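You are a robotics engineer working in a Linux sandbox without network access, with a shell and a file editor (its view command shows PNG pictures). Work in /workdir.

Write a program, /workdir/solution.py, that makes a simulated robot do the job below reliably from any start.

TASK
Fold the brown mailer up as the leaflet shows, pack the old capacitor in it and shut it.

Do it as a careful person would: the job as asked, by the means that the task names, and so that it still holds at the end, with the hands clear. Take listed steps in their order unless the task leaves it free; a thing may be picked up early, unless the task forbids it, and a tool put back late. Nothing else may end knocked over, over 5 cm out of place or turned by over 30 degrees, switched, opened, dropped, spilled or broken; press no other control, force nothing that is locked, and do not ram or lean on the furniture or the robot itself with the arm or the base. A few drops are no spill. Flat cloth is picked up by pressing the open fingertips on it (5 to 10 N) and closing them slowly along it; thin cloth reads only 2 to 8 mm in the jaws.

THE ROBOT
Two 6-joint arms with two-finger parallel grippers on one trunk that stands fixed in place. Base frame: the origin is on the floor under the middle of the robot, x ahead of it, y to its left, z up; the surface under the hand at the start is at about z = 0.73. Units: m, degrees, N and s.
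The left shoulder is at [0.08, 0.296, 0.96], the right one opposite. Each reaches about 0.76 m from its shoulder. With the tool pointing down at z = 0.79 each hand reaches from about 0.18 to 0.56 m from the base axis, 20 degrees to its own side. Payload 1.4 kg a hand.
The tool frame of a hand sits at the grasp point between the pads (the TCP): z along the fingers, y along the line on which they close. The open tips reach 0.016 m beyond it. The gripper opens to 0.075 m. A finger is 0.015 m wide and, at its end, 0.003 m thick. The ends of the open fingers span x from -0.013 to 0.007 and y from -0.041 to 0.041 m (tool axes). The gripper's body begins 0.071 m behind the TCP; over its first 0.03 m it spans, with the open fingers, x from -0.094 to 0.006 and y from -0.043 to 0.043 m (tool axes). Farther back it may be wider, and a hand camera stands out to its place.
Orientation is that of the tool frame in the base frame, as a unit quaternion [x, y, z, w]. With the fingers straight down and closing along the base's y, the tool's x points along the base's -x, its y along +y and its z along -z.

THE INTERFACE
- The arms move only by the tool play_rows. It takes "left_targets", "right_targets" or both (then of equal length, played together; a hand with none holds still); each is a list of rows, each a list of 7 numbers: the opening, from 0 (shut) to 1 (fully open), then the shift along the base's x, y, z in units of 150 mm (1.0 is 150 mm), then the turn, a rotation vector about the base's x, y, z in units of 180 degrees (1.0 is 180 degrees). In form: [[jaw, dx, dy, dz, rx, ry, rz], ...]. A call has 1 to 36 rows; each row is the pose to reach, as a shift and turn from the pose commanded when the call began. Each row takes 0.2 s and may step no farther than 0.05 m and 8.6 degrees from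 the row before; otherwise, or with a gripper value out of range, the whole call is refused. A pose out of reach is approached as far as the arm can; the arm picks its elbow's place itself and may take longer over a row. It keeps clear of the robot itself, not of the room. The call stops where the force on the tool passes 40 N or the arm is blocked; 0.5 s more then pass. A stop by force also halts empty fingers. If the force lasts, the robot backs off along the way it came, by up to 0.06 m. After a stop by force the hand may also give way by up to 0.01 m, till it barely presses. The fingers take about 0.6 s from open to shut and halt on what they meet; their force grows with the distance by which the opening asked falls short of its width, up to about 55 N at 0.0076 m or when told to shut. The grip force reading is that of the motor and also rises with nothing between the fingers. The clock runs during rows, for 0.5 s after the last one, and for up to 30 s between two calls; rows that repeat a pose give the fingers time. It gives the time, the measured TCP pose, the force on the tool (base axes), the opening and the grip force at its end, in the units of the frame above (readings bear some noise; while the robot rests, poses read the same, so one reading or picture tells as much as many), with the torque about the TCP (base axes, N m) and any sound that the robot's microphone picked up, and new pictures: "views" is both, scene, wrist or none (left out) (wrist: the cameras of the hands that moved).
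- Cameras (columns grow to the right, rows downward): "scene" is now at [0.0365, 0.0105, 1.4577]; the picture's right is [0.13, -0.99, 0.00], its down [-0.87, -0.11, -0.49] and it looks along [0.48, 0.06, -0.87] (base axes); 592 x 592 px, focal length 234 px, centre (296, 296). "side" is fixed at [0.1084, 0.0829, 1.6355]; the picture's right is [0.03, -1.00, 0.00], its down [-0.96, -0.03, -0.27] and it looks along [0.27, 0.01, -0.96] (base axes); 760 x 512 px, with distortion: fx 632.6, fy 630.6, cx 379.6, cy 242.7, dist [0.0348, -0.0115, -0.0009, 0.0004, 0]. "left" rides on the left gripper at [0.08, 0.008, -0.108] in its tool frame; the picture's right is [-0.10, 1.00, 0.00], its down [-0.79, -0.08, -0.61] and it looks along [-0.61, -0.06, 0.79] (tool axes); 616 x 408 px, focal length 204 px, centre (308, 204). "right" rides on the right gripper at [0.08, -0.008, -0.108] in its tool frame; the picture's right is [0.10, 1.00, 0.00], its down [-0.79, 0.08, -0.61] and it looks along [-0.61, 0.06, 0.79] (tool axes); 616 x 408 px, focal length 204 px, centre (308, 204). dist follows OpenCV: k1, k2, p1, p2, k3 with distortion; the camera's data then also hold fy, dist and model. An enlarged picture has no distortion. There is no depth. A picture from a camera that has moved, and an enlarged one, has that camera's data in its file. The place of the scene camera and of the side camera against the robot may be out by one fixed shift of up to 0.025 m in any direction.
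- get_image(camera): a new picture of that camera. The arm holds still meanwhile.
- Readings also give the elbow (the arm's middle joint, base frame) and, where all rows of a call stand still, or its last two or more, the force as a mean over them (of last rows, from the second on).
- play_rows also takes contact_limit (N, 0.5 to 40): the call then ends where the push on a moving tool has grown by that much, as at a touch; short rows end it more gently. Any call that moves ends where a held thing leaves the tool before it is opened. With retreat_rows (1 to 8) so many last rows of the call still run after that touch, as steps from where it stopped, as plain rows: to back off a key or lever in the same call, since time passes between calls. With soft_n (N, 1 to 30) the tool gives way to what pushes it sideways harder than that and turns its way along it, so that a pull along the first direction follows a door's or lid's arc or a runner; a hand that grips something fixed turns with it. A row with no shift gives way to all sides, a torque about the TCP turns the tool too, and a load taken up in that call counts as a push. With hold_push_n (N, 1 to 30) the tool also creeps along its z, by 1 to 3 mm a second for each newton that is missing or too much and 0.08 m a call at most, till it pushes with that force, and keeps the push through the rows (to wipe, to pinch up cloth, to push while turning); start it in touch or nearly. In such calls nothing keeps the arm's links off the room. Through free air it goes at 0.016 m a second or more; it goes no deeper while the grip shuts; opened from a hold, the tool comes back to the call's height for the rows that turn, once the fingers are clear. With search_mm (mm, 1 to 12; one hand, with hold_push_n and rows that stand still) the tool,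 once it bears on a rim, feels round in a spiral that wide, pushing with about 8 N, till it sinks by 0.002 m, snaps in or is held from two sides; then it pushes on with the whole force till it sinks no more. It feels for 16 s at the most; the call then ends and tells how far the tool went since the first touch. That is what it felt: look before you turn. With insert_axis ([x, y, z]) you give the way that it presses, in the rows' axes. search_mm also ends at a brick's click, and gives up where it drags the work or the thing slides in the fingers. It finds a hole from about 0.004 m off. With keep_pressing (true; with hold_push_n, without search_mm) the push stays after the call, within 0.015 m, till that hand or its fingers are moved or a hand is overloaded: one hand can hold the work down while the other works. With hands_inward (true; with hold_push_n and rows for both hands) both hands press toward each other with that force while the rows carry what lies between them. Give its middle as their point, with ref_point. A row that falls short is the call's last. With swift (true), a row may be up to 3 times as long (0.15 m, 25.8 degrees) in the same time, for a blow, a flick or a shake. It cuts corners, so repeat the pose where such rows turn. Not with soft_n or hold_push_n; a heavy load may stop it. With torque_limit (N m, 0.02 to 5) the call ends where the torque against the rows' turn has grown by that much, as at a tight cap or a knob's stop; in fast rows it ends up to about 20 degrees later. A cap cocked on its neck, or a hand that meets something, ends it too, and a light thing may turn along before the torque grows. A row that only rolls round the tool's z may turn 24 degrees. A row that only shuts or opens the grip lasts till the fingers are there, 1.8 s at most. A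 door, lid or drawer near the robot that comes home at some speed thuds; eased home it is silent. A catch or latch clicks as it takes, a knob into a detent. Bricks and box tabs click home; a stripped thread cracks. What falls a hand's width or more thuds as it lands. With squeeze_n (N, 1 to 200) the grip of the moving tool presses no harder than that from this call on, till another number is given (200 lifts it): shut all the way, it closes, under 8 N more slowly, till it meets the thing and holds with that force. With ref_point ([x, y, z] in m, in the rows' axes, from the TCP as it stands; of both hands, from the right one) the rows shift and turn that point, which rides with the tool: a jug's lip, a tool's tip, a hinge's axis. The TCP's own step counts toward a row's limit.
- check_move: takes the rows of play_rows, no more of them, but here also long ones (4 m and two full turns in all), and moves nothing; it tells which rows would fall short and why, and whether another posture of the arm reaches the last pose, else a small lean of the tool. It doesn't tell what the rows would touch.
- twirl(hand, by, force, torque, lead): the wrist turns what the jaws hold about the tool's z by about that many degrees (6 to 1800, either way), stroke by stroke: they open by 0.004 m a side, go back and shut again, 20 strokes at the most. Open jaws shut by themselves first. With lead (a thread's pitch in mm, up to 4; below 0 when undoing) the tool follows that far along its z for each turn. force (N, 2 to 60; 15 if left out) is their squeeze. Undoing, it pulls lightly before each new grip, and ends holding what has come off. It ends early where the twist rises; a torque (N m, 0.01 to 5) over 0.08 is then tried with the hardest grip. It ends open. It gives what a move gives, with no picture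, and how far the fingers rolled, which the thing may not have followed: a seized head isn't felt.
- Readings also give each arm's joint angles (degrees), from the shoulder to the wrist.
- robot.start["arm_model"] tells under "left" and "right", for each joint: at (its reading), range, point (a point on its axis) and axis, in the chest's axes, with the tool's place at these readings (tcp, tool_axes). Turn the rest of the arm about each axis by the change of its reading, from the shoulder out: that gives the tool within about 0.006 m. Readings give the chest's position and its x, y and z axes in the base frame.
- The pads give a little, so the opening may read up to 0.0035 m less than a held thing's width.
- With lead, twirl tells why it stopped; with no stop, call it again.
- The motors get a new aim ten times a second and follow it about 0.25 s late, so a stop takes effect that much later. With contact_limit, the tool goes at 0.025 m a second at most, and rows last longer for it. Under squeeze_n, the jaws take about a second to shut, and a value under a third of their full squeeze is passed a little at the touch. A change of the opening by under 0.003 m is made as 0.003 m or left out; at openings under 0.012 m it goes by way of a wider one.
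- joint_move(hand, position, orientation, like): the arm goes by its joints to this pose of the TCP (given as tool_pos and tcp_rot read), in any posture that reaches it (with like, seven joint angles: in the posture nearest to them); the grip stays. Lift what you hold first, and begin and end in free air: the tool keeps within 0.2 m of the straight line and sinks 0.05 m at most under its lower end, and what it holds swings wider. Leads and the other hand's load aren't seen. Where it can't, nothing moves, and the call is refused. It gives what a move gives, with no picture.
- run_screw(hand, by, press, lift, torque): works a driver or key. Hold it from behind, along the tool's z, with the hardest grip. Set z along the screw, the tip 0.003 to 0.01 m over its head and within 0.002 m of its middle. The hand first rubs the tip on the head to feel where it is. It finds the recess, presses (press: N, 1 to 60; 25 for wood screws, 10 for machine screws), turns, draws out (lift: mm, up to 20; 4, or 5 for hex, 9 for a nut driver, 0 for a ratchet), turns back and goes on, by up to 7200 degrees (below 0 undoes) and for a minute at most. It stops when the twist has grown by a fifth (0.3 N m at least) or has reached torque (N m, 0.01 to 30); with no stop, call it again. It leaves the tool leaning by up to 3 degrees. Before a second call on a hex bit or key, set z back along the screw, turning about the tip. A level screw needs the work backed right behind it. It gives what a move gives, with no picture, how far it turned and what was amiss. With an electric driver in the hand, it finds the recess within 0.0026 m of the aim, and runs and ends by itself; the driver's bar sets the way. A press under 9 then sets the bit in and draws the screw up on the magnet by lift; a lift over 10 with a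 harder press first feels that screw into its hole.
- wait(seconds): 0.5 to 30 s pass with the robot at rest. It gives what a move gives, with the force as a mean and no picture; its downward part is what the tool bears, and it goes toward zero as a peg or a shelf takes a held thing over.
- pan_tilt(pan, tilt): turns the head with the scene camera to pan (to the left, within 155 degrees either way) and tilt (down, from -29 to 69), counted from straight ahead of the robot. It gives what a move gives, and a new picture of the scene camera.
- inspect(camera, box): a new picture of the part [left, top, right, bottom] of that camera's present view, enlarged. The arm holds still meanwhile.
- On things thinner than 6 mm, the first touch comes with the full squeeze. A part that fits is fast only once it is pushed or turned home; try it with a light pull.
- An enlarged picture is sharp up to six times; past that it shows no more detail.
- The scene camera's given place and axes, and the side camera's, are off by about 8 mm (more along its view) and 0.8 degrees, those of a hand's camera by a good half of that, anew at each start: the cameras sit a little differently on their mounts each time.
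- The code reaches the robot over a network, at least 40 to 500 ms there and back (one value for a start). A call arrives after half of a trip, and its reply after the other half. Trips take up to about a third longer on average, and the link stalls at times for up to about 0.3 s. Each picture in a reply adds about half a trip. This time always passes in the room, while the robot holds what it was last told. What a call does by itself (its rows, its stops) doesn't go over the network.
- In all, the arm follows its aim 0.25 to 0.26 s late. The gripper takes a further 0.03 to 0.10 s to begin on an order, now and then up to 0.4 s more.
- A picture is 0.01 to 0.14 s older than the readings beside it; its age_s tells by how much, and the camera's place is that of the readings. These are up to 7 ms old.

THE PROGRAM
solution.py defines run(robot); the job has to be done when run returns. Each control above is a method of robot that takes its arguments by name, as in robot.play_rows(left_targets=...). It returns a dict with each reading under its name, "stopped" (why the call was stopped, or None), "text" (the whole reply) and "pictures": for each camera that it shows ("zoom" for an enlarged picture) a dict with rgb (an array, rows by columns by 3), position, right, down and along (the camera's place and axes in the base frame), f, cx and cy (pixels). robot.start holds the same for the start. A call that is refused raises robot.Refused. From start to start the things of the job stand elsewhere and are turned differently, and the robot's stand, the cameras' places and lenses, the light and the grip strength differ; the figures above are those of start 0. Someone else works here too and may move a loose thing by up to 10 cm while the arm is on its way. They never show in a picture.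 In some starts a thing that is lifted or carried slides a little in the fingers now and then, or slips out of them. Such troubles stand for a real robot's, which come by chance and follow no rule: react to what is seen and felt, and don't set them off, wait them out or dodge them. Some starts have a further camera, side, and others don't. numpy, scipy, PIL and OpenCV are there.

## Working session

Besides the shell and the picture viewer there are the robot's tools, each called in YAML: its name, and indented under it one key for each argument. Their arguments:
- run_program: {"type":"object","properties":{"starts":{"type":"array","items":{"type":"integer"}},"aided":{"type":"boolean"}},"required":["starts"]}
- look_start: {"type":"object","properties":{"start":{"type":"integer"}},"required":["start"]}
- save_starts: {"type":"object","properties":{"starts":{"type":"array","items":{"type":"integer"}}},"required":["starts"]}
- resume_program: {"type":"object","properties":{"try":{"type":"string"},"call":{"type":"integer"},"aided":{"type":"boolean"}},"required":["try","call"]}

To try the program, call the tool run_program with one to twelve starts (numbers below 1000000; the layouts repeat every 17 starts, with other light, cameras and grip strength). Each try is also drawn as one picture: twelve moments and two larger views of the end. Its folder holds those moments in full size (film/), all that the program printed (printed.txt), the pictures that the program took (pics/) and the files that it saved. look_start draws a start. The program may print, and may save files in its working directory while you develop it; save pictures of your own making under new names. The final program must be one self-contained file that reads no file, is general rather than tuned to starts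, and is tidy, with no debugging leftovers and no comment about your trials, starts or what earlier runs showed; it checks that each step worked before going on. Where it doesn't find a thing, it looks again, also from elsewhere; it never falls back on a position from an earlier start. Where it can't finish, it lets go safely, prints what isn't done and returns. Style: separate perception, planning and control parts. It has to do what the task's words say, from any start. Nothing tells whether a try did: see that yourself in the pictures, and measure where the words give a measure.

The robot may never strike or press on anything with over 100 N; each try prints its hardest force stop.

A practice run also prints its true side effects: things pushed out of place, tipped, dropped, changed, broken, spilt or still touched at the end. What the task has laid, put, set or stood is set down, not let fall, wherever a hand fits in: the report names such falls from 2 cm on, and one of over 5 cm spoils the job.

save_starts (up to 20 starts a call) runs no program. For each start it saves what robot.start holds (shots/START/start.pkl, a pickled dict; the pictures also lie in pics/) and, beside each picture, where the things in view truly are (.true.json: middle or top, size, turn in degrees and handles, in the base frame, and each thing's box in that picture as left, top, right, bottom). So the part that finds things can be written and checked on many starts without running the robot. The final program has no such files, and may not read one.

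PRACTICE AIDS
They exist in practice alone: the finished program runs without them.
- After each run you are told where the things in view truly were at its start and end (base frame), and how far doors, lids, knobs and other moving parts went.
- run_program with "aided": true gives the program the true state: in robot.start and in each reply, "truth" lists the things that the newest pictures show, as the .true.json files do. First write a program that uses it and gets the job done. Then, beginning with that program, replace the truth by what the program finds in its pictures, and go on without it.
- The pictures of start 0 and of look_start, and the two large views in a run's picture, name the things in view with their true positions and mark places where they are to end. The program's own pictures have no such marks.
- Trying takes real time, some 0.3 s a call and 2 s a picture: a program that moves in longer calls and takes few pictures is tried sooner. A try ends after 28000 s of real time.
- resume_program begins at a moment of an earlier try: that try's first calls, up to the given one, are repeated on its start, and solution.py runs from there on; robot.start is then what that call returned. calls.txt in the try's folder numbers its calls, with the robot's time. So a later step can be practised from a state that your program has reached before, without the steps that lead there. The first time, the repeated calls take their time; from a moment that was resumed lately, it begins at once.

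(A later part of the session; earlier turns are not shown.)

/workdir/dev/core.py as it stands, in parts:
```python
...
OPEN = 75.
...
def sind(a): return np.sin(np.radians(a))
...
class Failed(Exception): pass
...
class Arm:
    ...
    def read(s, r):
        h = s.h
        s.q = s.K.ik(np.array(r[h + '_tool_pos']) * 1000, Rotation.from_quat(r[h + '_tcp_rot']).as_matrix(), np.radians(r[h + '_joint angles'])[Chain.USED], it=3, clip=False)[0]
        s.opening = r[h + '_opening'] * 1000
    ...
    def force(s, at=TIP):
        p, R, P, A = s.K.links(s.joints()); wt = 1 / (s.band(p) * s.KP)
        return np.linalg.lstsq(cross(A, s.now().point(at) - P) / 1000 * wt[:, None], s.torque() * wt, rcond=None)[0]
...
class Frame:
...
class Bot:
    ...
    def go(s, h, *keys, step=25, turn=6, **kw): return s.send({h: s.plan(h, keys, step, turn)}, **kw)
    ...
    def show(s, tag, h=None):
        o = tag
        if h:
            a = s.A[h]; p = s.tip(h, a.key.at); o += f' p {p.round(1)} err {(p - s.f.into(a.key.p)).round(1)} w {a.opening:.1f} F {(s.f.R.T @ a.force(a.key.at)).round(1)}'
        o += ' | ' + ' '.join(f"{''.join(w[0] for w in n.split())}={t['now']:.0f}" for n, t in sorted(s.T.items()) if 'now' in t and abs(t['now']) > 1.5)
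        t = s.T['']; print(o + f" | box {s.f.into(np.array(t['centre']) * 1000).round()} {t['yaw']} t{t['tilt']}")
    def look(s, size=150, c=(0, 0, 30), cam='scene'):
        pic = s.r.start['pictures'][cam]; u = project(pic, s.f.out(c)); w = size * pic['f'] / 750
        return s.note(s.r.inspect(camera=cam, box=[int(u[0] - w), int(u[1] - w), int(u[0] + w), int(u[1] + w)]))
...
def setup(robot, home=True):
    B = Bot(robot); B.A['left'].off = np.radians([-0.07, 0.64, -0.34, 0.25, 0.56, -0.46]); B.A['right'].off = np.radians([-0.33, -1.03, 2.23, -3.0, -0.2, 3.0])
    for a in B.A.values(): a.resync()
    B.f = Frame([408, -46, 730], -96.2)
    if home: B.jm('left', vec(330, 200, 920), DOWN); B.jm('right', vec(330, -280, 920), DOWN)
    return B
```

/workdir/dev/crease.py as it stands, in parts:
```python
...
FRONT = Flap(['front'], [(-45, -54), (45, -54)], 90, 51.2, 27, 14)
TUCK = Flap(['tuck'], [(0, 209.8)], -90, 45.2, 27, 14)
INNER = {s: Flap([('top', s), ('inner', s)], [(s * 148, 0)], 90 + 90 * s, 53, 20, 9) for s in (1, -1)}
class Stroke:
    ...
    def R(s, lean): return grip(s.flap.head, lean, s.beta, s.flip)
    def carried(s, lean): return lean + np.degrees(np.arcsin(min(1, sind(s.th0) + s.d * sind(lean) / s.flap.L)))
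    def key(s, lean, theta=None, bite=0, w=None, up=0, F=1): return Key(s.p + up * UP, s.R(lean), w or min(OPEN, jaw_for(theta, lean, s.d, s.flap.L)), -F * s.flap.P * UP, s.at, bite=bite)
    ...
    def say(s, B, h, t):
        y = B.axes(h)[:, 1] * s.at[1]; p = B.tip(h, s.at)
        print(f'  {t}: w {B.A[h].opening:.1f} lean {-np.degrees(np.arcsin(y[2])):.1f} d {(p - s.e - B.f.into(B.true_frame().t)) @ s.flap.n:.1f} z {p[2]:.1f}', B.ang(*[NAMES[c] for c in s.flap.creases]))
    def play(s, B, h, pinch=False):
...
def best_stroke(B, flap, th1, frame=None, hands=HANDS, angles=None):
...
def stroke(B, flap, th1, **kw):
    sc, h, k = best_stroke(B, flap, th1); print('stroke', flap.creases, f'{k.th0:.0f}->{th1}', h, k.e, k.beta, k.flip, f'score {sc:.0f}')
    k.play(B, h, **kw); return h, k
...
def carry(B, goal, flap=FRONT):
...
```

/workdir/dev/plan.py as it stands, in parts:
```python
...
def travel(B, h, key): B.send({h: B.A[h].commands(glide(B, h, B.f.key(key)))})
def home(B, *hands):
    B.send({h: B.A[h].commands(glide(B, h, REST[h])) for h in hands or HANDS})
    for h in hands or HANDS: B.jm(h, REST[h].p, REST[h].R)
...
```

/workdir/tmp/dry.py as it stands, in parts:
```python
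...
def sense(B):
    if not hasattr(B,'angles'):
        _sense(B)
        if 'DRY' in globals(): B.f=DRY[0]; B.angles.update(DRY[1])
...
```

```bash
cd /workdir && cat dev/plan.py dev/crease.py dev/e1.py; cat runs/029_start12/printed.txt | head -80
```

```text
def loaded(reach, keys, frame):
    """joint margin and arm balls for keys, with the command's lead under the key's force"""
    p, R = poses(keys, frame); q, m, C = reach.solve(p, R)
    F = np.array([ZERO if k.F is None else k.F for k in keys]) @ frame.R.T
    if F.any():
        tip = frame.out(np.array([k.p for k in keys])); a = np.radians(q[:, 0]) * reach.side; phi = np.radians(q[:, 1:4].sum(1))
        r = np.stack([np.cos(a), np.sin(a), 0 * a], 1); t = cross(UP, r); W = p + R @ reach.w
        e = r * np.sin(phi)[:, None] + UP * np.cos(phi)[:, None]
        q4 = q[:, 3] + (cross(tip - W + reach.l3 * e, F) * t).sum(1) * 0.0064
        m = np.minimum(m, 88 - abs(q4))
    return q, m, C
def rate(B, h, keys, frame, cloud=None, tip=-100, other=None, verbose=False):
    """least margin along the keys (degrees, or mm scaled alike)"""
    q, m, C = loaded(B.A[h].reach, keys, frame); table, body = room_gap(C)
    S = dict(joint=m.min(), table=table.min(), body=(body.min() - 30) / 2)
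    if min(S.values()) > -5 or verbose:
        if cloud is not None: S['box'] = min(hand_gap((cloud - k.tcp()) @ k.R, k.w, tip).min() for k in keys) * 1.5
        if other is not None: S['other'] = (arms_gap(C, other).min() - 20) / 2
        if len(B.things): S['things'] = (np.linalg.norm(C[:, :, None] - B.things[:, :3], axis=-1) - RADII[:, None] - B.things[:, 3]).min() / 2
    if verbose: print('   rate', h, {k: round(float(v)) for k, v in S.items()})
    return min(S.values())
REST = {h: Key(vec(300, s * 300, 960), DOWN, OPEN, ZERO, (0, 0, 0), ZERO) for h, s in (('left', 1), ('right', -1))}
def glide(B, h, key, w=None):
    """by the joints to a key given in the base frame"""
    a = B.A[h]; q1 = np.radians(a.reach.solve(key.tcp()[None], key.R[None])[0][0]); q0 = a.goal; p0, R0 = a.K.fk(q0)
    n = int(max(2, np.degrees(abs(q1 - q0)).max() / 6, norm(key.tcp() - p0) / 35, np.degrees(norm(logm(key.R @ R0.T))) / 6.5)) + 1; rows = []
    for t in np.arange(1, n + 1) / n:
        p, R = a.K.fk(q0 + (q1 - q0) * t); k = Key(p, R, key.w, ZERO, (0, 0, 0), ZERO); rows.append(Key(k.point(key.at), R, key.w, ZERO, key.at, ZERO))
    rows[-1] = Key(key.p, key.R, key.w, ZERO, key.at, ZERO)
    return rows
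def travel(B, h, key): B.send({h: B.A[h].commands(glide(B, h, B.f.key(key)))})
def home(B, *hands):
    B.send({h: B.A[h].commands(glide(B, h, REST[h])) for h in hands or HANDS})
    for h in hands or HANDS: B.jm(h, REST[h].p, REST[h].R)
NAMES = {'front': 'front wall', 'back': 'back wall', 'lid': 'lid', 'tuck': 'tuck flap'}
for s_, n_ in ((1, 'right'), (-1, 'left')):
    for a_, b_ in (('front ear', 'front ear'), ('back ear', 'back ear'), ('outer', 'outer wall'), ('top', 'wall top'), ('inner', 'inner wall'), ('wing', 'lid wing')): NAMES[a_, s_] = f'{n_} {b_}'
def sense(B):
    """box frame and angles from the truth"""
    B.note(B.r.wait(seconds=0.5)); T = {t['name'].replace('brown mailer', '').strip(): t for t in B.last['truth']}
    if len(T) < 17:
        B.note(B.r.get_image(camera='scene')); T = {t['name'].replace('brown mailer', '').strip(): t for t in B.last['truth']}
    P = [(0, 0)]; Q = [T['']['centre'][:2]]
    for n, p in (('front wall', (0, -54)), ('back wall', (0, 54)), ('right outer wall', (93.3, 0)), ('left outer wall', (-93.3, 0))):
        if n in T: P.append(p); Q.append(T[n]['pivot'][:2])
    P = np.array(P, float); Q = np.array(Q) * 1000; p, q = P - P.mean(0), Q - Q.mean(0)
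    yaw = np.degrees(np.arctan2((p[:, 0] * q[:, 1] - p[:, 1] * q[:, 0]).sum(), (p * q).sum()))
    B.f = Frame(vec(*(Q.mean(0) - Rz(yaw)[:2, :2] @ P.mean(0)), TABLE), yaw)
    B.angles = {k: B.T[n]['now'] if n in B.T else 0. for k, n in NAMES.items()}
def setup(robot, resumed=False):
    st = pickle.load(open('/workdir/shots/12/start.pkl', 'rb')) if 'arm_model' not in robot.start else robot.start
    for k in ('arm_model', 'pictures'):
        if not robot.start.get(k): robot.start[k] = st[k]
    B = Bot(robot); B.A['left'].off = np.radians([-0.07, 0.64, -0.34, 0.25, 0.56, -0.46]); B.A['right'].off = np.radians([-0.33, -1.03, 2.23, -3.0, -0.2, 3.0])
    for a in B.A.values(): a.resync(); a.reach = Reach(a.K)
    B.things = np.zeros((0, 4))
    for h in HANDS: B.jm(h, REST[h].p, REST[h].R)
    sense(B); return B
def jaw_for(theta, lean, d, L):
    """opening at which the outer finger holds the flap at theta"""
    a = theta - lean
    if a <= 90: return L * cosd(a) + 1.5 * sind(a) + d * cosd(lean)
    return d * cosd(lean) + (d * sind(lean) + 1.5) * cosd(a) / sind(a) + 1.5 / sind(a)
class Flap:
    def __init__(s, creases, spots, head, L, press, squeeze): s.creases = creases; s.spots = [vec(*p, 0) for p in spots]; s.head = head; s.n = Rz(head) @ X; s.L = L; s.P = press; s.C = squeeze
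    def angle(s, B): return sum(B.angles[c] for c in s.creases)
FRONT = Flap(['front'], [(-45, -54), (45, -54)], 90, 51.2, 27, 14)
TUCK = Flap(['tuck'], [(0, 209.8)], -90, 45.2, 27, 14)
INNER = {s: Flap([('top', s), ('inner', s)], [(s * 148, 0)], 90 + 90 * s, 53, 20, 9) for s in (1, -1)}
class Stroke:
    """one stroke of the jaws on a flap: the inner finger pins the blank, the outer one raises the flap"""
    def __init__(s, flap, e, beta, flip, th0, th1):
        s.flap = flap; s.e = e; s.beta = beta; s.flip = flip; s.th0 = th0; s.th1 = th1; L = flap.L
        R = s.R(0); s.at = (0 if beta == 0 else 6 if R[2, 0] < 0 else -7, np.sign(R[:, 1] @ flap.n), 16)
        s.d = min(OPEN - L * cosd(th0) - (5.5 if th0 < 10 else 8), 45); s.p = e + s.d * flap.n + 3 * UP
        s.top = 48 if th0 < 50 else 35
        if th0 < 50:
            for l in range(0, 49, 2):
                if s.carried(l) >= th1: s.top = l; break
    def R(s, lean): return grip(s.flap.head, lean, s.beta, s.flip)
    def carried(s, lean): return lean + np.degrees(np.arcsin(min(1, sind(s.th0) + s.d * sind(lean) / s.flap.L)))
    def key(s, lean, theta=None, bite=0, w=None, up=0, F=1): return Key(s.p + up * UP, s.R(lean), w or min(OPEN, jaw_for(theta, lean, s.d, s.flap.L)), -F * s.flap.P * UP, s.at, bite=bite)
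    def outline(s): return [s.key(0, w=OPEN, up=80, F=0), s.key(-2, w=OPEN), s.key(s.top / 2, s.carried(s.top / 2)), s.key(s.top, s.carried(s.top))]
    def say(s, B, h, t):
        y = B.axes(h)[:, 1] * s.at[1]; p = B.tip(h, s.at)
        print(f'  {t}: w {B.A[h].opening:.1f} lean {-np.degrees(np.arcsin(y[2])):.1f} d {(p - s.e - B.f.into(B.true_frame().t)) @ s.flap.n:.1f} z {p[2]:.1f}', B.ang(*[NAMES[c] for c in s.flap.creases]))
    def play(s, B, h, pinch=False):
        first = s.th0 < 10; l0 = -2 if first else 0; high = s.flap.L * sind(s.th0) + 20
        travel(B, h, s.key(l0, w=OPEN, up=80, F=0))
        B.go(h, s.key(l0, w=OPEN, up=high, F=0), s.key(l0, w=OPEN, up=5, F=0), s.key(l0, w=OPEN, up=0, F=.1), s.key(l0, w=OPEN), step=10)
        if s.th0 < 50:
            seq = [s.key(l, s.carried(l), 14) for l in np.linspace(0, s.top, int(s.top / 4) + 1)]
            B.go(h, *[seq[0]] * 4, squeeze_n=s.flap.C); s.say(B, h, 'shut')
            B.go(h, *seq); s.say(B, h, f'top {s.carried(s.top):.0f}')
            t = s.carried(s.top)
        else:
            t = min(s.th1, 140); B.go(h, *[s.key(l, s.th0 + (t - s.th0) * l / s.top) for l in np.linspace(0, s.top, 10)], squeeze_n=30); s.say(B, h, f'top {t:.0f}')
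        if pinch: return
        if s.th1 > t + 10 and not first:
            B.go(h, s.key(s.top, s.th1, 2), s.key(s.top, s.th1, 2), step=2, squeeze_n=30); s.say(B, h, f'to {s.th1} w {B.A[h].key.w:.1f}')
        back = seq[::-1][:int(len(seq) * .6)] if first else [s.key(s.top * .4, w=OPEN)]
        B.go(h, *back, s.key(s.top * .3, w=OPEN), step=3, turn=4)
        B.go(h, s.key(0, w=OPEN, F=0), s.key(0, w=OPEN, up=80, F=0))
def best_stroke(B, flap, th1, frame=None, hands=HANDS, angles=None):
    angles = angles or B.angles; th0 = sum(angles[c] for c in flap.creases); out = []
    up = [n for n, (R, t) in placements(angles).items() if R[2, 2] < .99 and n not in flap.creases and PANELS[n][0] not in flap.creases]
    cloud = box_cloud(angles, up) if up else None
    for h in hands:
        for e in flap.spots:
            for beta in range(-40, 41, 10):
                for flip in (1, -1):
                    k = Stroke(flap, e, beta, flip, th0, th1)
                    out.append((min(rate(B, h, k.outline(), frame or B.f, cloud), 12) - abs(beta) / 15, h, k))
    return max(out, key=lambda o: o[0])
def stroke(B, flap, th1, **kw):
    sc, h, k = best_stroke(B, flap, th1); print('stroke', flap.creases, f'{k.th0:.0f}->{th1}', h, k.e, k.beta, k.flip, f'score {sc:.0f}')
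    k.play(B, h, **kw); return h, k
def pinch_key(flap, e, beta, flip, z, w, lean=0): return Key(e + z * UP, grip(flap.head, lean, beta, flip), w, ZERO, TIP, ZERO)
def between(a, b, turn, t):
    """frames from a to b; the yaw changes by turn"""
    return Frame(a.t + (b.t - a.t) * t, a.yaw + turn * t)
def carry_keys(key, a, b, turn):
    n = int(max(abs(turn) / 5, norm(b.t - a.t) / 20)) + 1
    return [between(a, b, turn, t).key(key) for t in np.arange(n + 1) / n]
def wrap(a): return (a + 180) % 360 - 180
def carry(B, goal, flap=FRONT):
    turn = wrap(goal.yaw - B.f.yaw); out = []
    for h in HANDS:
        for e in flap.spots:
            for beta in range(-40, 41, 10):
                for flip in (1, -1):
                    keys = [B.f.key(pinch_key(flap, e, beta, flip, 100, 40))] + carry_keys(pinch_key(flap, e, beta, flip, 20, 3), B.f, goal, turn) + [goal.key(pinch_key(flap, e, beta, flip, 100, 40))]
                    out.append((min(rate(B, h, keys, Frame()), 12) - abs(beta) / 15, h, e, beta, flip))
    sc, h, e, beta, flip = max(out, key=lambda o: o[0]); print('carry', h, e, beta, flip, f'score {sc:.0f}')
    K = lambda z, w: pinch_key(flap, e, beta, flip, z, w)
    travel(B, h, K(100, 40)); B.go(h, K(20, 40), step=15); B.go(h, K(20, 0), K(20, 0), squeeze_n=25)
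    B.send({h: B.A[h].commands(carry_keys(K(21, 0), B.f, goal, turn))}); B.f = goal
    B.go(h, K(20, 30), K(20, 30), K(100, 30)); return h
def run(robot):
    B=setup(robot)
    for t in (70,130,162):
        h,k=stroke(B,FRONT,t); sense(B); B.show('rest')
    home(B,h)
    h=carry(B,Frame([420,30,730],-130)); home(B,h); sense(B); B.show('carried')
    for t in (75,105):
        h,k=stroke(B,TUCK,t); sense(B); B.show('rest')
    home(B,h)
    for s in (1,-1):
        h,k=stroke(B,INNER[s],75); home(B,h); sense(B); B.show('rest')
    B.look(300)
stroke ['front'] 0->70 right [ 45. -54.   0.] 40 -1 score 9
  shut: w 62.0 lean -0.1 d 13.9 z 2.1 [0.0]
  top 63: w 46.0 lean 48.4 d 12.7 z 11.6 [0.0]
rest |  | box [0. 0. 1.] -96.0 t0
stroke ['front'] 0->130 right [ 45. -54.   0.] 40 -1 score 9
  shut: w 57.7 lean 0.2 d 13.8 z 2.2 [-0.0]
  top 63: w 45.5 lean 48.5 d 12.8 z 11.5 [0.1]
rest |  | box [0. 0. 1.] -96.0 t0
stroke ['front'] 0->162 right [ 45. -54.   0.] 40 -1 score 9
  shut: w 58.1 lean 0.4 d 13.5 z 2.1 [0.0]
  top 64: w 48.8 lean 48.6 d 11.2 z 11.5 [0.0]
rest |  | box [0. 0. 1.] -96.0 t0
carry left [-45. -54.   0.] 0 1 score 12
carried |  | box [0. 0. 1.] -96.0 t0
stroke ['tuck'] 0->75 right [  0.  209.8   0. ] -40 -1 score -12
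Traceback (most recent call last):
  File "solution.py", line 424, in run
    h,k=stroke(B,TUCK,t); sense(B); B.show('rest')
        ~~~~~~^^^^^^^^^^
  File "solution.py", line 395, in stroke
    k.play(B, h, **kw); return h, k
    ~~~~~~^^^^^^^^^^^^
  File "solution.py", line 367, in play
    travel(B, h, s.key(l0, w=OPEN, up=80, F=0))
    ~~~~~~^^^^^^^^^^^^^^^^^^^^^^^^^^^^^^^^^^^^^
  File "solution.py", line 309, in travel
    def travel(B, h, key): B.send({h: B.A[h].commands(glide(B, h, B.f.key(key)))})
                                      ~~~~~~~~~~~~~~~^^^^^^^^^^^^^^^^^^^^^^^^^^^
  File "solution.py", line 105, in commands
    if e > 1 or (qc < s.K.lim[:, 0]).any() or (qc > s.K.lim[:, 1]).any(): raise Failed(f'{s.h} hand cannot reach {k.p.round()} e={e:.0f} {np.degrees(qc).round()}')
                                                                          ^^^^^^^^^^^^^^^^^^^^^^^^^^^^^^^^^^^^^^^^^^^^^^^^^^^^^^^^^^^^^^^^^^^^^^^^^^^^^^^^^^^^^^^^^
<run_path>.Failed: right hand cannot reach [592. -66. 813.] e=26 [  9.  86.  16.  70.  51. 107.]
```

View /workdir/start0/pics/000_side.png

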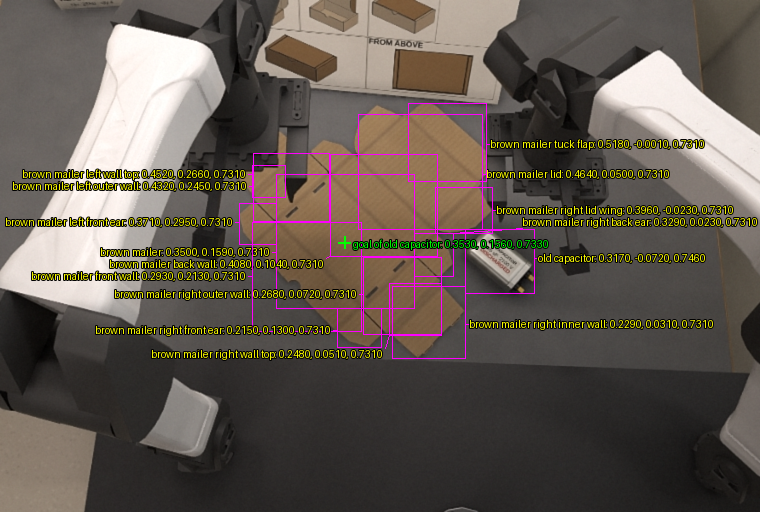

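```bash
cd /workdir && ls runs/029_start12 runs/029_start12/film runs/028_start12 && cat runs/028_start12/printed.txt | head -60 && diff <(sed -n '/def jaw_for/,$p' runs/028_start12/solution.py) /dev/null | head -70; cat v.sh mk.sh tmp/dry.py
```

```text
runs/028_start12:
calls.txt
film
film.png
pics
printed.txt
solution.py

runs/029_start12:
calls.txt
film
film.png
pics
printed.txt
solution.py

runs/029_start12/film:
00_0s.png
01_12s.png
02_17s.png
03_25s.png
04_36s.png
05_42s.png
06_49s.png
07_54s.png
08_62s.png
09_78s.png
10_85s.png
11_88s.png
 slid: w 75.0 lean -2.1 f2 17.2 z 1.2 [0.0]
 shut: w 65.9 lean -0.9 f2 18.3 z 4.6 [0.4]
  lean 16 th 24 w 73: w 64.2 lean 17.1 f2 17.5 z 6.2 [24.8]
  lean 32 th 47 w 69: w 60.2 lean 33.6 f2 17.4 z 9.3 [46.3]
  lean 48 th 69 w 63: w 54.2 lean 50.6 f2 15.6 z 12.5 [65.6]
  REST: w 74.6 lean 0.7 f2 15.2 z 3.5 [30.3]
  off: w 74.6 lean 0.2 f2 18.3 z 68.6 [30.3]
 shut: w 66.1 lean 0.2 f2 23.5 z 1.7 [30.9]
  lean 16 th 56 w 64: w 57.1 lean 16.8 f2 20.5 z 6.3 [60.7]
  lean 32 th 83 w 54: w 44.2 lean 35.0 f2 15.8 z 10.1 [85.9]
  lean 48 th 111 w 42: w 25.8 lean 49.6 f2 25.7 z 12.8 [127.0]
  th 114 w 39: w 37.0 lean 50.4 f2 26.4 z 12.4 [116.0]
  th 117 w 37: w 34.6 lean 50.1 f2 25.7 z 12.2 [118.5]
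  th 120 w 34: w 32.5 lean 49.7 f2 25.9 z 12.3 [120.7]
  REST: w 75.0 lean 0.2 f2 20.4 z 6.0 [66.4]
  off: w 75.0 lean -0.1 f2 22.5 z 67.9 [66.4]
 shut: w 49.2 lean -0.0 f2 33.9 z 1.8 [72.3]
  lean 16 th 106 w 37: w 25.1 lean 15.5 f2 34.6 z 6.9 [144.7]
  NOTE ['stopped in row 4 (right hand): the held thing left the tool; the commanded pose is now the measured one']
  lean 32 th 122 w 33: w 18.7 lean 32.2 f2 31.0 z 9.7 [145.0]
  NOTE ['stopped in row 4 (right hand): the held thing left the tool; the commanded pose is now the measured one']
  lean 48 th 138 w 26: w 11.1 lean 47.2 f2 32.2 z 11.6 [158.4]
  held: w 11.0 lean 47.3 f2 31.9 z 11.8 [158.4]
  REST: w 74.8 lean -1.1 f2 30.2 z -0.7 [95.1]
  off: w 74.9 lean -3.1 f2 38.0 z 58.4 [95.1]
 shut: w 44.4 lean -2.7 f2 45.3 z 0.8 [115.9]
  lean 16 th 106 w 37: w 28.1 lean 12.1 f2 44.7 z 1.7 [159.7]
  lean 32 th 122 w 33: w 20.0 lean 27.9 f2 45.5 z 9.1 [159.6]
  lean 48 th 138 w 26: w 10.8 lean 44.1 f2 45.0 z 12.0 [166.7]
  th 142 w 24: w 21.9 lean 45.5 f2 45.5 z 12.1 [151.1]
  th 146 w 22: w 21.9 lean 45.7 f2 45.8 z 12.1 [151.1]
  th 150 w 20: w 18.4 lean 45.4 f2 45.7 z 11.7 [156.7]
  REST: w 75.0 lean -3.8 f2 43.1 z 1.6 [97.9]
  off: w 75.0 lean -3.5 f2 40.4 z 57.5 [97.9]
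 shut: w 45.5 lean -2.5 f2 46.2 z 0.8 [118.0]
  lean 16 th 106 w 37: w 27.2 lean 11.7 f2 46.6 z 3.6 [162.8]
  lean 32 th 122 w 33: w 17.3 lean 27.4 f2 45.8 z 9.1 [164.2]
  lean 48 th 138 w 26: w 10.1 lean 44.6 f2 46.2 z 11.9 [167.8]
  th 149 w 21: w 19.4 lean 46.1 f2 46.2 z 12.0 [155.5]
  th 159 w 15: w 13.0 lean 45.7 f2 46.5 z 12.1 [164.7]
  th 170 w 8: w 8.0 lean 45.6 f2 46.8 z 12.2 [170.7]
  REST: w 75.0 lean -3.6 f2 43.8 z 1.8 [100.4]
  off: w 75.0 lean -3.7 f2 44.1 z 59.1 [100.4]
wait | rbe=100 | box [0. 0. 2.] -97.0 t0
1,43d0
< def jaw_for(theta, lean, d, L):
<     """opening at which the outer finger holds the flap at theta"""
<     a = theta - lean
<     if a <= 90: return L * cosd(a) + 1.5 * sind(a) + d * cosd(lean)
<     return d * cosd(lean) + (d * sind(lean) + 1.5) * cosd(a) / sind(a) + 1.5 / sind(a)
< def crease(B, h, names, hinge, head, L, th0, th1, beta, flip, P=22, C=10, top=48, snap=False, hold=0):
<     n = Rz(head) @ X; e = np.asarray(hinge, float); R = lambda l: grip(head, l, beta, flip); A = B.A[h]
<     at = (0 if beta == 0 else 6 if R(0)[2, 0] < 0 else -7, np.sign(R(0)[:, 1] @ n), 16)
<     d = min(74 - L * cosd(th0), 42); p = e + d * n + 3 * UP; w0 = min(OPEN, L * max(cosd(th0), 0) + d + 8)
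<     def say(t):
<         y = B.axes(h)[:, 1] * at[1]; print(f'{t}: w {A.opening:.1f} lean {-np.degrees(np.arcsin(y[2])):.1f} f2 {(B.tip(h, at) - e - B.f.into(B.true_frame().t)) @ n:.1f} z {B.tip(h, at)[2]:.1f}', B.ang(*names))
<     if th0 < 8:
<         B.go(h, Key(p - 8 * n + 40 * UP, R(-4), OPEN, ZERO, at), Key(p - 8 * n + 8 * UP))
<         B.go(h, Key(p - 8 * n + 2 * UP), Key(F=-2 * UP), Key(p + 2 * n + 2 * UP, F=-2 * UP + 1.5 * n), step=3); say(' slid')
<         p = p + 1 * n; B.go(h, Key(p, R(-2), F=-P * UP))
<     else:
<         p = p - 5 * n; d -= 5
<         B.go(h, Key(p + (L * sind(th0) + 15) * UP, R(0), w0, ZERO, at), Key(p + 3 * UP), Key(p, F=-P * UP), step=12)
<     hq = L * sind(th0)
<     stick = lambda l: l + np.degrees(np.arcsin(min(1, (hq + d * sind(l)) / L)))
<     seq = [(l, stick(l)) for l in np.linspace(0, top, 13)]
<     B.go(h, *[Key(p, w=jaw_for(th0, 0, d, L), bite=14)] * 4, squeeze_n=C); say(' shut')
<     for part in (seq[:5], seq[5:9], seq[9:]):
<         B.go(h, *[Key(p, R(l), jaw_for(t, l, d, L), bite=14) for l, t in part]); say(f'  lean {part[-1][0]:.0f} th {part[-1][1]:.0f} w {A.key.w:.0f}')
<     t = seq[-1][1]
<     if th1 > t:
<         for t1 in np.linspace(t, th1, 4)[1:]:
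<             B.go(h, Key(p, w=jaw_for(t1, top, d, L)), Key(p), step=2, squeeze_n=30); say(f'  th {t1:.0f} w {A.key.w:.0f}')
<     if hold: B.note(B.r.wait(seconds=hold)); say('  held')
<     if snap: B.go(h, Key(p, w=OPEN), Key(p))
<     elif th0 < 8: B.go(h, *[Key(p, R(l), jaw_for(t, l, d, L), bite=14) for l, t in seq[::-1][:8]], Key(p, R(10), OPEN))
<     else: B.go(h, Key(p, R(15), OPEN), step=2, turn=3)
<     B.go(h, Key(p, R(0), OPEN, ZERO), Key(p + 5 * UP - 3 * n)); say('  REST')
<     B.go(h, Key(p + 65 * UP - 3 * n)); B.f = B.true_frame(); say('  off')
< def run(robot):
<     B=setup(robot); h='right'; N=['right back ear']
<     a=(B,h,N,[90,75,0],180,50)
<     crease(*a,0,0,-30,1)
<     crease(*a,B.ang(*N)[0],120,-30,1)
<     crease(*a,B.ang(*N)[0],120,-30,1,hold=25)
<     crease(*a,B.ang(*N)[0],150,-30,1)
<     crease(*a,B.ang(*N)[0],170,-30,1)
<     B.note(B.r.wait(seconds=30)); B.show('wait'); B.look()
#!/bin/bash
# v.sh cols scale idx...   montage of the newest run's pictures (idx into sorted non-start pictures)
cd /workdir; rm -f tmp/a.png; python3 - "$@" <<'P'
import sys,glob,os;sys.path.insert(0,'tmp');from mont import mont
d=os.environ.get('RUN') or sorted(glob.glob('runs/*'),key=os.path.getmtime)[-1]
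F=[f for f in sorted(glob.glob(d+'/pics/*.png'),key=lambda f:int(os.path.basename(f).split('_')[0])) if '/000_' not in f]
print(d,len(F))
I=[int(a) for a in sys.argv[3:]] or range(len(F))
mont([F[i] for i in I],'tmp/a.png',int(sys.argv[1]),float(sys.argv[2]))
P
#!/bin/bash
cd /workdir; for f in "$@"; do cat dev/$f.py; done > solution.py
# dry run of solution.py against a perfect fake robot (reach check only)
import sys,pickle,json,io,contextlib,numpy as np
exec(open('solution.py').read())
sid=int(sys.argv[1]) if len(sys.argv)>1 else 12
st=pickle.load(open(f'shots/{sid}/start.pkl','rb')); st['truth']=sum([json.load(open(f))['things'] for f in __import__('glob').glob(f'shots/{sid}/pics/*.true.json')],[])
class Fake:
    start=st
    class Refused(Exception): pass
    def __init__(s):
        s.K={h:Chain(st,h) for h in HANDS}; s.q={h:np.radians(st[h+'_joint angles'])[Chain.USED] for h in HANDS}; s.n=0; s.rows=0
    def rep(s):
        r=dict(st); r['text']=''; r['stopped']=None; s.n+=1
        for h in HANDS:
            p,R=s.K[h].fk(s.q[h]); r[h+'_tool_pos']=p/1000; r[h+'_tcp_rot']=Rotation.from_matrix(R).as_quat(); r[h+'_joint angles']=np.insert(np.degrees(s.q[h]),2,0)
        return r
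    def joint_move(s,hand,position,orientation,**k):
        s.q[hand]=s.K[hand].ik(np.array(position)*1000,Rotation.from_quat(orientation).as_matrix(),s.q[hand])[0]; return s.rep()
    def play_rows(s,**k):
        for h in HANDS:
            p0,R0=s.K[h].fk(s.q[h]); prev=np.zeros(7)
            for row in k.get(h+'_targets',[]):
                row=np.array(row); s.rows+=1
                assert np.linalg.norm(row[1:4]-prev[1:4])*.15<.05,('step',h,s.n)
                assert np.degrees(np.linalg.norm(logm(expm(row[4:]*np.pi)@expm(prev[4:]*np.pi).T)))<8.6,('turn',h,s.n); prev=row
                s.q[h],e=s.K[h].ik(p0+row[1:4]*150,expm(row[4:]*np.pi)@R0,s.q[h])
                if e>1: print('LIMIT',h,s.n,np.degrees(s.q[h]).round(),file=sys.stderr)
        return s.rep()
    def __getattr__(s,n): return lambda **k:s.rep()
_sense=sense
def sense(B):
    if not hasattr(B,'angles'):
        _sense(B)
        if 'DRY' in globals(): B.f=DRY[0]; B.angles.update(DRY[1])
F=Fake(); buf=io.StringIO()
try:
    with contextlib.redirect_stdout(buf): run(F)
finally: print('\n'.join(l for l in buf.getvalue().split('\n') if 'score' in l or 'rate' in l))
print('dry ok',F.n,'calls',F.rows,'rows')
```

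```bash
cd /workdir && cat runs/029_start12/calls.txt | head -30; python3 -c "
from PIL import Image
import glob
for f in sorted(glob.glob('runs/029_start12/film/*'))[:4]: print(f, Image.open(f).size)
"; ls runs/029_start12/pics
```

```text
1 1.4 s joint_move
2 2.5 s joint_move
3 3.8 s wait
4 4.1 s get_image
5 8.2 s play_rows
6 12.2 s play_rows
7 13.8 s play_rows
8 17.3 s play_rows
9 20.1 s play_rows
10 23.1 s play_rows
11 24.4 s wait
12 24.7 s get_image
13 26.4 s play_rows
14 30.4 s play_rows
15 32.2 s play_rows
16 36.1 s play_rows
17 39.0 s play_rows
18 42.1 s play_rows
19 43.4 s wait
20 43.7 s get_image
21 45.3 s play_rows
22 49.4 s play_rows
23 51.0 s play_rows
24 54.4 s play_rows
25 57.2 s play_rows
26 60.2 s play_rows
27 61.5 s wait
28 61.9 s get_image
29 65.8 s play_rows
30 66.8 s joint_move
runs/029_start12/film/00_0s.png (640, 400)
runs/029_start12/film/01_12s.png (640, 400)
runs/029_start12/film/02_17s.png (640, 400)
runs/029_start12/film/03_25s.png (640, 400)
000_left.json
000_left.png
000_right.json
000_right.png
000_scene.json
000_scene.png
000_side.json
000_side.png
004_scene.json
004_scene.png
015_scene.json
015_scene.png
026_scene.json
026_scene.png
037_scene.json
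037_scene.png
051_scene.json
051_scene.png
```

View /workdir/runs/029_start12/film/02_17s.png

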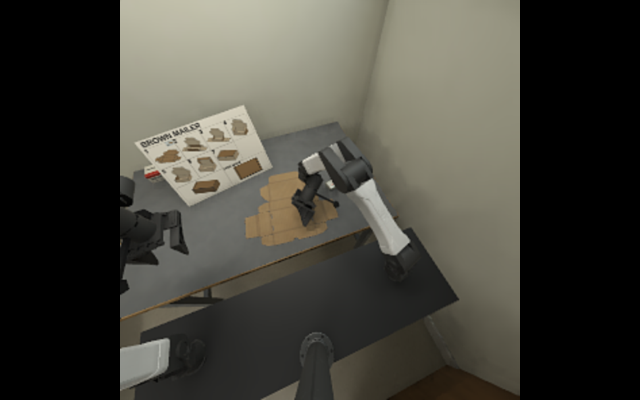

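```bash
cd /workdir
python3 - <<'E'
import re
s=open('dev/crease.py').read()
s=s.replace("l0 = -2 if first else 0","l0 = -3 if first else 0")
s=s.replace("B.go(h, *[seq[0]] * 4, squeeze_n=s.flap.C); s.say(B, h, 'shut')","B.go(h, *[s.key(l0, s.th0, 14)] * 5, squeeze_n=s.flap.C); s.say(B, h, 'shut')")
s=s.replace("B.go(h, *seq); s.say","B.go(h, s.key(l0 / 2, s.th0, 14), *seq); s.say")
s=s.replace("    k.play(B, h, **kw); return h, k","""    k.play(B, h, **kw); n = len(flap.creases); reached = th1 if k.th0 >= 10 else min(th1, k.carried(k.top))
    for c in flap.creases: B.angles[c] = 2 / 3 * (reached / n - 20)
    return h, k""")
open('dev/crease.py','w').write(s)
E
cat > dev/e1.py <<'E'
def need(ok, what):
    if not ok: raise Failed(what)
def run(robot):
    B=setup(robot)
    for t in (70,130,162):
        h,k=stroke(B,FRONT,t); sense(B); B.show('rest'); need(B.angles['front']>15,'front')
    home(B,h); need(B.angles['front']>70,'front')
    h=carry(B,Frame([420,30,730],-130)); home(B,h); sense(B); B.show('carried')
    for t in (75,105):
        h,k=stroke(B,TUCK,t); sense(B); B.show('rest')
    home(B,h)
    for s in (1,-1):
        h,k=stroke(B,INNER[s],75); home(B,h); sense(B); B.show('rest')
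    B.look(300)
E
./mk.sh core box plan crease e1 && python3 tmp/dry.py
```

```text
stroke ['front'] 0->70 right [ 45. -54.   0.] 40 -1 score 9
stroke ['front'] 29->130 right [ 45. -54.   0.] 40 -1 score 9
stroke ['front'] 73->162 right [ 45. -54.   0.] 20 -1 score 10
carry left [-45. -54.   0.] 0 1 score 12
stroke ['tuck'] 0->75 right [  0.  209.8   0. ] -40 1 score 9
stroke ['tuck'] 34->105 right [  0.  209.8   0. ] -40 1 score 9
stroke [('top', 1), ('inner', 1)] 0->75 left [148.   0.   0.] -10 1 score 11
stroke [('top', -1), ('inner', -1)] 0->75 left [-148.    0.    0.] 20 -1 score 11
dry ok 63 calls 548 rows
```

run_program:
  starts: [12]
  aided: true

```text
start 12: the program crashed; ended at 26 s after 12 calls; force stops 0; side effects: none; picture: runs/030_start12/film.png
truly, at the start (base frame, m): brown mailer middle [0.408, -0.046, 0.731], turned -96.0 degrees; old capacitor middle [0.505, -0.298, 0.746], turned -76.0 degrees; brown mailer inside top [0.412, -0.046, 0.733], turned -96.0 degrees; brown mailer left front ear middle [0.343, 0.076, 0.731], turned to -0.0 degrees (shut 90.0, open 0.0); brown mailer left outer wall middle [0.421, 0.073, 0.731], turned to -0.0 degrees (shut 90.0, open 0.0); brown mailer front wall middle [0.329, -0.037, 0.731], turned to 0.0 degrees (shut 90.0, open 0.0); brown mailer left wall top middle [0.424, 0.101, 0.731], turned to 0.0 degrees (shut 90.0, open 0.0); brown mailer left inner wall middle [0.427, 0.129, 0.731], turned to 0.0 degrees (shut 90.0, open 0.0); brown mailer left back ear middle [0.498, 0.059, 0.731], turned to 0.0 degrees (shut 90.0, open 0.0); brown mailer right inner wall middle [0.389, -0.221, 0.731], turned to 0.0 degrees (shut 90.0, open 0.0); brown mailer right front ear middle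 [0.318, -0.15, 0.731], turned to -0.0 degrees (shut 90.0, open 0.0); brown mailer right wall top middle [0.392, -0.193, 0.731], turned to 0.0 degrees (shut 90.0, open 0.0); brown mailer back wall middle [0.487, -0.054, 0.731], turned to -0.0 degrees (shut 90.0, open 0.0); brown mailer right outer wall middle [0.395, -0.164, 0.731], turned to -0.0 degrees (shut 90.0, open 0.0); brown mailer right back ear middle [0.473, -0.167, 0.731], turned to 0.0 degrees (shut 90.0, open 0.0); brown mailer left lid wing middle [0.577, 0.037, 0.731], turned to 0.0 degrees (shut 90.0, open 0.0)
truly, at the end (base frame, m): brown mailer middle [0.408, -0.046, 0.731], turned -96.0 degrees; old capacitor middle [0.505, -0.298, 0.746], turned -76.0 degrees; brown mailer inside top [0.412, -0.046, 0.733], turned -96.0 degrees; brown mailer front wall middle [0.329, -0.037, 0.733], turned to 3.7 degrees (shut 90.0, open 0.0); brown mailer right front ear middle [0.318, -0.15, 0.733], turned to 0.0 degrees (shut 90.0, open 0.0); brown mailer right outer wall middle [0.395, -0.164, 0.732], turned to 0.0 degrees (shut 90.0, open 0.0); brown mailer right wall top middle [0.392, -0.193, 0.732], turned to -0.0 degrees (shut 90.0, open 0.0); brown mailer right inner wall middle [0.389, -0.221, 0.732], turned to -0.0 degrees (shut 90.0, open 0.0); brown mailer back wall middle [0.487, -0.054, 0.731], turned to -0.0 degrees (shut 90.0, open 0.0); brown mailer left front ear middle [0.343, 0.076, 0.733], turned to 0.0 degrees (shut 90.0, open 0.0); brown mailer right back ear middle [0.473, -0.167, 0.732], turned to 0.0 degrees (shut 90.0, open 0.0); brown mailer left outer wall middle [0.421, 0.073, 0.732], turned to 0.0 degrees (shut 90.0, open 0.0); brown mailer left wall top middle [0.424, 0.101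, 0.732], turned to -0.0 degrees (shut 90.0, open 0.0); brown mailer left back ear middle [0.498, 0.058, 0.731], turned to -0.0 degrees (shut 90.0, open 0.0); brown mailer lid middle [0.564, -0.063, 0.731], turned to 0.0 degrees (shut 90.0, open 0.0); brown mailer left inner wall middle [0.427, 0.129, 0.732], turned to -0.0 degrees (shut 90.0, open 0.0)
truly, parts that move: brown mailer left front ear turns from 90 (shut) to 0 (open) degrees: -0 at the start, -0 to -0 on the way, 0 at the end; brown mailer left outer wall turns from 90 (shut) to 0 (open) degrees: -0 at the start, -0 to -0 on the way, 0 at the end; brown mailer front wall turns from 90 (shut) to 0 (open) degrees: 0 at the start, 0 to 3.7 on the way, 3.7 at the end; brown mailer left wall top turns from 90 (shut) to 0 (open) degrees: 0 at the start, 0 to 0 on the way, -0 at the end; brown mailer left inner wall turns from 90 (shut) to 0 (open) degrees: 0 at the start, 0 to 0 on the way, -0 at the end; brown mailer left back ear turns from 90 (shut) to 0 (open) degrees: 0 at the start, 0 to 0 on the way, -0 at the end; brown mailer right inner wall turns from 90 (shut) to 0 (open) degrees: 0 at the start, 0 to 0 on the way, -0 at the end; brown mailer right front ear turns from 90 (shut) to 0 (open) degrees: -0 at the start, -0 to -0 on the way, 0 at the end
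stroke ['front'] 0->70 right [ 45. -54.   0.] 40 -1 score 9
  shut: w 61.9 lean -2.4 d 14.8 z 2.6 [0.0]
  top 63: w 47.5 lean 48.8 d 12.4 z 11.8 [3.7]
rest | fw=4 | box [0. 0. 1.] -96.0 t0
Traceback (most recent call last):
  File "solution.py", line 424, in run
    h,k=stroke(B,FRONT,t); sense(B); B.show('rest'); need(B.angles['front']>15,'front')
                                                     ~~~~^^^^^^^^^^^^^^^^^^^^^^^^^^^^^^
  File "solution.py", line 420, in need
    if not ok: raise Failed(what)
               ^^^^^^^^^^^^^^^^^^
<run_path>.Failed: front
```

```bash
cd /workdir && cat > dev/e2.py <<'E'
def trial(B, h, k, P, C, l0=-3, pics=False):
    k.flap.P=P; s=k
    def say(t):
        print(t, 'gf', B.last[h+'_grasp_force'], 'F', (B.f.R.T @ B.A[h].force(s.at)).round(1), end=''); s.say(B, h, '')
    travel(B, h, s.key(l0, w=OPEN, up=80, F=0))
    B.go(h, s.key(l0, w=OPEN, up=20, F=0), s.key(l0, w=OPEN, up=5, F=0), step=10); say('above')
    B.go(h, s.key(l0, w=OPEN, up=0, F=.1), s.key(l0, w=OPEN), step=10); say('pressed')
    B.go(h, *[s.key(l0, 0, 14)] * 5, squeeze_n=C); say('shut')
    for ls in ((-1.5,0,3),(6,9),(12,15),(18,21),(25,29,33),(37,41,45,48)):
        B.go(h, *[s.key(l, s.carried(max(l,0)), 14) for l in ls]); say(f'l{ls[-1]} th{s.carried(ls[-1]):.0f}')
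        if pics and ls[-1] in (3,15): B.look(45, s.e - 51*s.flap.n, 'side')
    B.go(h, *[s.key(l, s.carried(l), 14) for l in range(44,20,-4)], s.key(15, w=OPEN), step=3, turn=4)
    B.go(h, s.key(0, w=OPEN, F=0), s.key(0, w=OPEN, up=80, F=0)); say('off')
def run(robot):
    B=setup(robot)
    sc,h,k=best_stroke(B,FRONT,70)
    trial(B,h,k,30,22,pics=True)
E
./mk.sh core box plan crease e2 && python3 tmp/dry.py
```

```text
dry ok 18 calls 73 rows
```

run_program:
  starts: [12]
  aided: true

```text
start 12: the program ran to its end; ended at 32 s after 18 calls; force stops 0; side effects: none; picture: runs/031_start12/film.png
truly, at the start (base frame, m): brown mailer middle [0.408, -0.046, 0.731], turned -96.0 degrees; old capacitor middle [0.505, -0.298, 0.746], turned -76.0 degrees; brown mailer inside top [0.412, -0.046, 0.733], turned -96.0 degrees; brown mailer left front ear middle [0.343, 0.076, 0.731], turned to -0.0 degrees (shut 90.0, open 0.0); brown mailer left outer wall middle [0.421, 0.073, 0.731], turned to -0.0 degrees (shut 90.0, open 0.0); brown mailer front wall middle [0.329, -0.037, 0.731], turned to 0.0 degrees (shut 90.0, open 0.0); brown mailer left wall top middle [0.424, 0.101, 0.731], turned to 0.0 degrees (shut 90.0, open 0.0); brown mailer left inner wall middle [0.427, 0.129, 0.731], turned to 0.0 degrees (shut 90.0, open 0.0); brown mailer left back ear middle [0.498, 0.059, 0.731], turned to 0.0 degrees (shut 90.0, open 0.0); brown mailer right inner wall middle [0.389, -0.221, 0.731], turned to 0.0 degrees (shut 90.0, open 0.0); brown mailer right front ear middle [0.318, -0.15, 0.731], turned to -0.0 degrees (shut 90.0, open 0.0); brown mailer right wall top middle [0.392, -0.193, 0.731], turned to 0.0 degrees (shut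 90.0, open 0.0); brown mailer back wall middle [0.487, -0.054, 0.731], turned to -0.0 degrees (shut 90.0, open 0.0); brown mailer right outer wall middle [0.395, -0.164, 0.731], turned to -0.0 degrees (shut 90.0, open 0.0); brown mailer right back ear middle [0.473, -0.167, 0.731], turned to 0.0 degrees (shut 90.0, open 0.0); brown mailer left lid wing middle [0.577, 0.037, 0.731], turned to 0.0 degrees (shut 90.0, open 0.0)
truly, at the end (base frame, m): brown mailer middle [0.408, -0.046, 0.732], turned -96.0 degrees; old capacitor middle [0.505, -0.298, 0.746], turned -76.0 degrees; brown mailer inside top [0.412, -0.046, 0.733], turned -96.0 degrees; brown mailer front wall middle [0.33, -0.037, 0.736], turned to 11.2 degrees (shut 90.0, open 0.0); brown mailer right front ear middle [0.319, -0.15, 0.736], turned to 0.0 degrees (shut 90.0, open 0.0); brown mailer right outer wall middle [0.395, -0.164, 0.732], turned to 0.0 degrees (shut 90.0, open 0.0); brown mailer right wall top middle [0.392, -0.193, 0.732], turned to -0.0 degrees (shut 90.0, open 0.0); brown mailer right inner wall middle [0.389, -0.221, 0.732], turned to -0.0 degrees (shut 90.0, open 0.0); brown mailer left front ear middle [0.343, 0.075, 0.736], turned to -0.0 degrees (shut 90.0, open 0.0); brown mailer back wall middle [0.487, -0.054, 0.732], turned to 0.0 degrees (shut 90.0, open 0.0); brown mailer right back ear middle [0.473, -0.167, 0.732], turned to 0.0 degrees (shut 90.0, open 0.0); brown mailer left outer wall middle [0.421, 0.073, 0.732], turned to 0.0 degrees (shut 90.0, open 0.0); brown mailer left wall top middle [0.424, 0.101, 0.732], turned to 0.0 degrees (shut 90.0, open 0.0); brown mailer left back ear middle [0.498, 0.058, 0.732], turned to -0.0 degrees (shut 90.0, open 0.0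); brown mailer lid middle [0.565, -0.063, 0.732], turned to -0.0 degrees (shut 90.0, open 0.0); brown mailer right lid wing middle [0.555, -0.163, 0.732], turned to 0.0 degrees (shut 90.0, open 0.0)
truly, parts that move: brown mailer left front ear turns from 90 (shut) to 0 (open) degrees: -0 at the start, -0 to -0 on the way, -0 at the end; brown mailer left outer wall turns from 90 (shut) to 0 (open) degrees: -0 at the start, -0 to -0 on the way, 0 at the end; brown mailer front wall turns from 90 (shut) to 0 (open) degrees: 0 at the start, 0 to 27.5 on the way, 11.2 at the end; brown mailer left wall top turns from 90 (shut) to 0 (open) degrees: 0 at the start, 0 to 0 on the way, 0 at the end; brown mailer left inner wall turns from 90 (shut) to 0 (open) degrees: 0 at the start, 0 to 0 on the way, -0 at the end; brown mailer left back ear turns from 90 (shut) to 0 (open) degrees: 0 at the start, 0 to 0 on the way, -0 at the end; brown mailer right inner wall turns from 90 (shut) to 0 (open) degrees: 0 at the start, 0 to 0 on the way, -0 at the end; brown mailer right front ear turns from 90 (shut) to 0 (open) degrees: -0 at the start, -0 to -0 on the way, 0 at the end
above gf 0.1 F [-2.3  1.3 -3.7]  : w 75.0 lean -2.9 d 17.5 z 8.1 [0.0]
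pressed gf 0.1 F [ -4.2   2.3 -37.6]  : w 74.6 lean -2.5 d 16.0 z 3.9 [0.0]
shut gf 18.4 F [ -2.1   0.4 -33.3]  : w 62.1 lean -2.6 d 16.2 z 3.5 [0.1]
l3 th4 gf 21.0 F [  0.1  -1.  -28.8]  : w 61.9 lean 2.6 d 15.0 z 2.3 [6.1]
l9 th12 gf 17.6 F [  0.2  -0.8 -28.4]  : w 61.5 lean 9.2 d 13.3 z 1.8 [13.7]
l15 th20 gf 15.0 F [  0.7  -0.7 -27.2]  : w 59.1 lean 15.6 d 9.5 z 1.9 [20.7]
l21 th28 gf 13.1 F [  1.   -0.3 -26.6]  : w 56.6 lean 22.2 d 5.7 z 2.7 [27.5]
l33 th44 gf 0.1 F [  1.2   0.1 -27.2]  : w 49.6 lean 35.9 d -0.1 z 7.3 [11.2]
l48 th63 gf 0.1 F [  1.2   1.1 -27.9]  : w 48.9 lean 51.3 d 0.6 z 12.8 [11.2]
off gf 0.0 F [ 0.7 -0.3  0.9]  : w 75.0 lean 0.3 d 17.3 z 83.0 [11.2]
```

```bash
cd /workdir
python3 - <<'E'
s=open('dev/crease.py').read()
a=s.index("    def play(s, B, h, pinch=False):"); b=s.index("def best_stroke")
s=s[:a]+'''    def play(s, B, h):
        first = s.th0 < 10; l0 = -3 if first else 0; f = s.flap; high = f.L * sind(s.th0) + 20
        travel(B, h, s.key(l0, w=OPEN, up=80, F=0))
        B.go(h, s.key(l0, w=OPEN, up=high, F=0), s.key(l0, w=OPEN, up=5, F=0), s.key(l0, w=OPEN, up=0, F=.1), s.key(l0, w=OPEN), step=10)
        if s.th0 < 50:
            def held(l):
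                k = s.key(l, s.carried(max(l, 0)), 14)
                if first: k.bite = k.w - f.L + 2
                return k
            B.go(h, *[held(l0)] * 5, squeeze_n=f.C); s.say(B, h, 'shut')
            B.go(h, *[held(l) for l in (l0 / 2, 0, 3, 6, 10, 14, 18)]); s.say(B, h, f'l18 {s.carried(18):.0f}')
            B.go(h, *[held(l) for l in np.linspace(22, s.top, int(s.top / 4) - 4)], squeeze_n=8); s.say(B, h, f'top {s.carried(s.top):.0f}')
            t = s.carried(s.top)
        else:
            t = min(s.th1, 140)
            for ls in np.split(np.linspace(0, s.top, 12), 3):
                B.go(h, *[s.key(l, s.th0 + (t - s.th0) * l / s.top) for l in ls], squeeze_n=30); s.say(B, h, f'{s.th0 + (t - s.th0) * ls[-1] / s.top:.0f} w {B.A[h].key.w:.1f}')
        if s.th1 > t + 10 and not first:
            B.go(h, s.key(s.top, s.th1, 2), s.key(s.top, s.th1, 2), step=2, squeeze_n=30); s.say(B, h, f'to {s.th1} w {B.A[h].key.w:.1f}')
        back = [held(l) for l in np.linspace(s.top, s.top * .45, 7)] if first else [s.key(s.top * .4, w=OPEN)]
        B.go(h, *back, s.key(s.top * .3, w=OPEN), step=3, turn=4)
        B.go(h, s.key(0, w=OPEN, F=0), s.key(0, w=OPEN, up=80, F=0))
'''+s[b:]
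s=s.replace("90, 51.2, 27, 14)","90, 51.2, 30, 13)").replace("-90, 45.2, 27, 14)","-90, 45.2, 30, 13)")
s=s.replace("""print(f'  {t}: w {B.A[h].opening:.1f} lean""","""print(f'  {t}: w {B.A[h].opening:.1f} gf {B.last[h + "_grasp_force"]} lean""")
open('dev/crease.py','w').write(s)
E
./mk.sh core box plan crease e1 && python3 tmp/dry.py
```

```text
stroke ['front'] 0->70 right [ 45. -54.   0.] 40 -1 score 9
stroke ['front'] 29->130 right [ 45. -54.   0.] 40 -1 score 9
stroke ['front'] 73->162 right [ 45. -54.   0.] 20 -1 score 10
carry left [-45. -54.   0.] 0 1 score 12
stroke ['tuck'] 0->75 right [  0.  209.8   0. ] -40 1 score 9
stroke ['tuck'] 34->105 right [  0.  209.8   0. ] -40 1 score 9
stroke [('top', 1), ('inner', 1)] 0->75 left [148.   0.   0.] -10 1 score 11
stroke [('top', -1), ('inner', -1)] 0->75 left [-148.    0.    0.] 20 -1 score 11
dry ok 71 calls 581 rows
```

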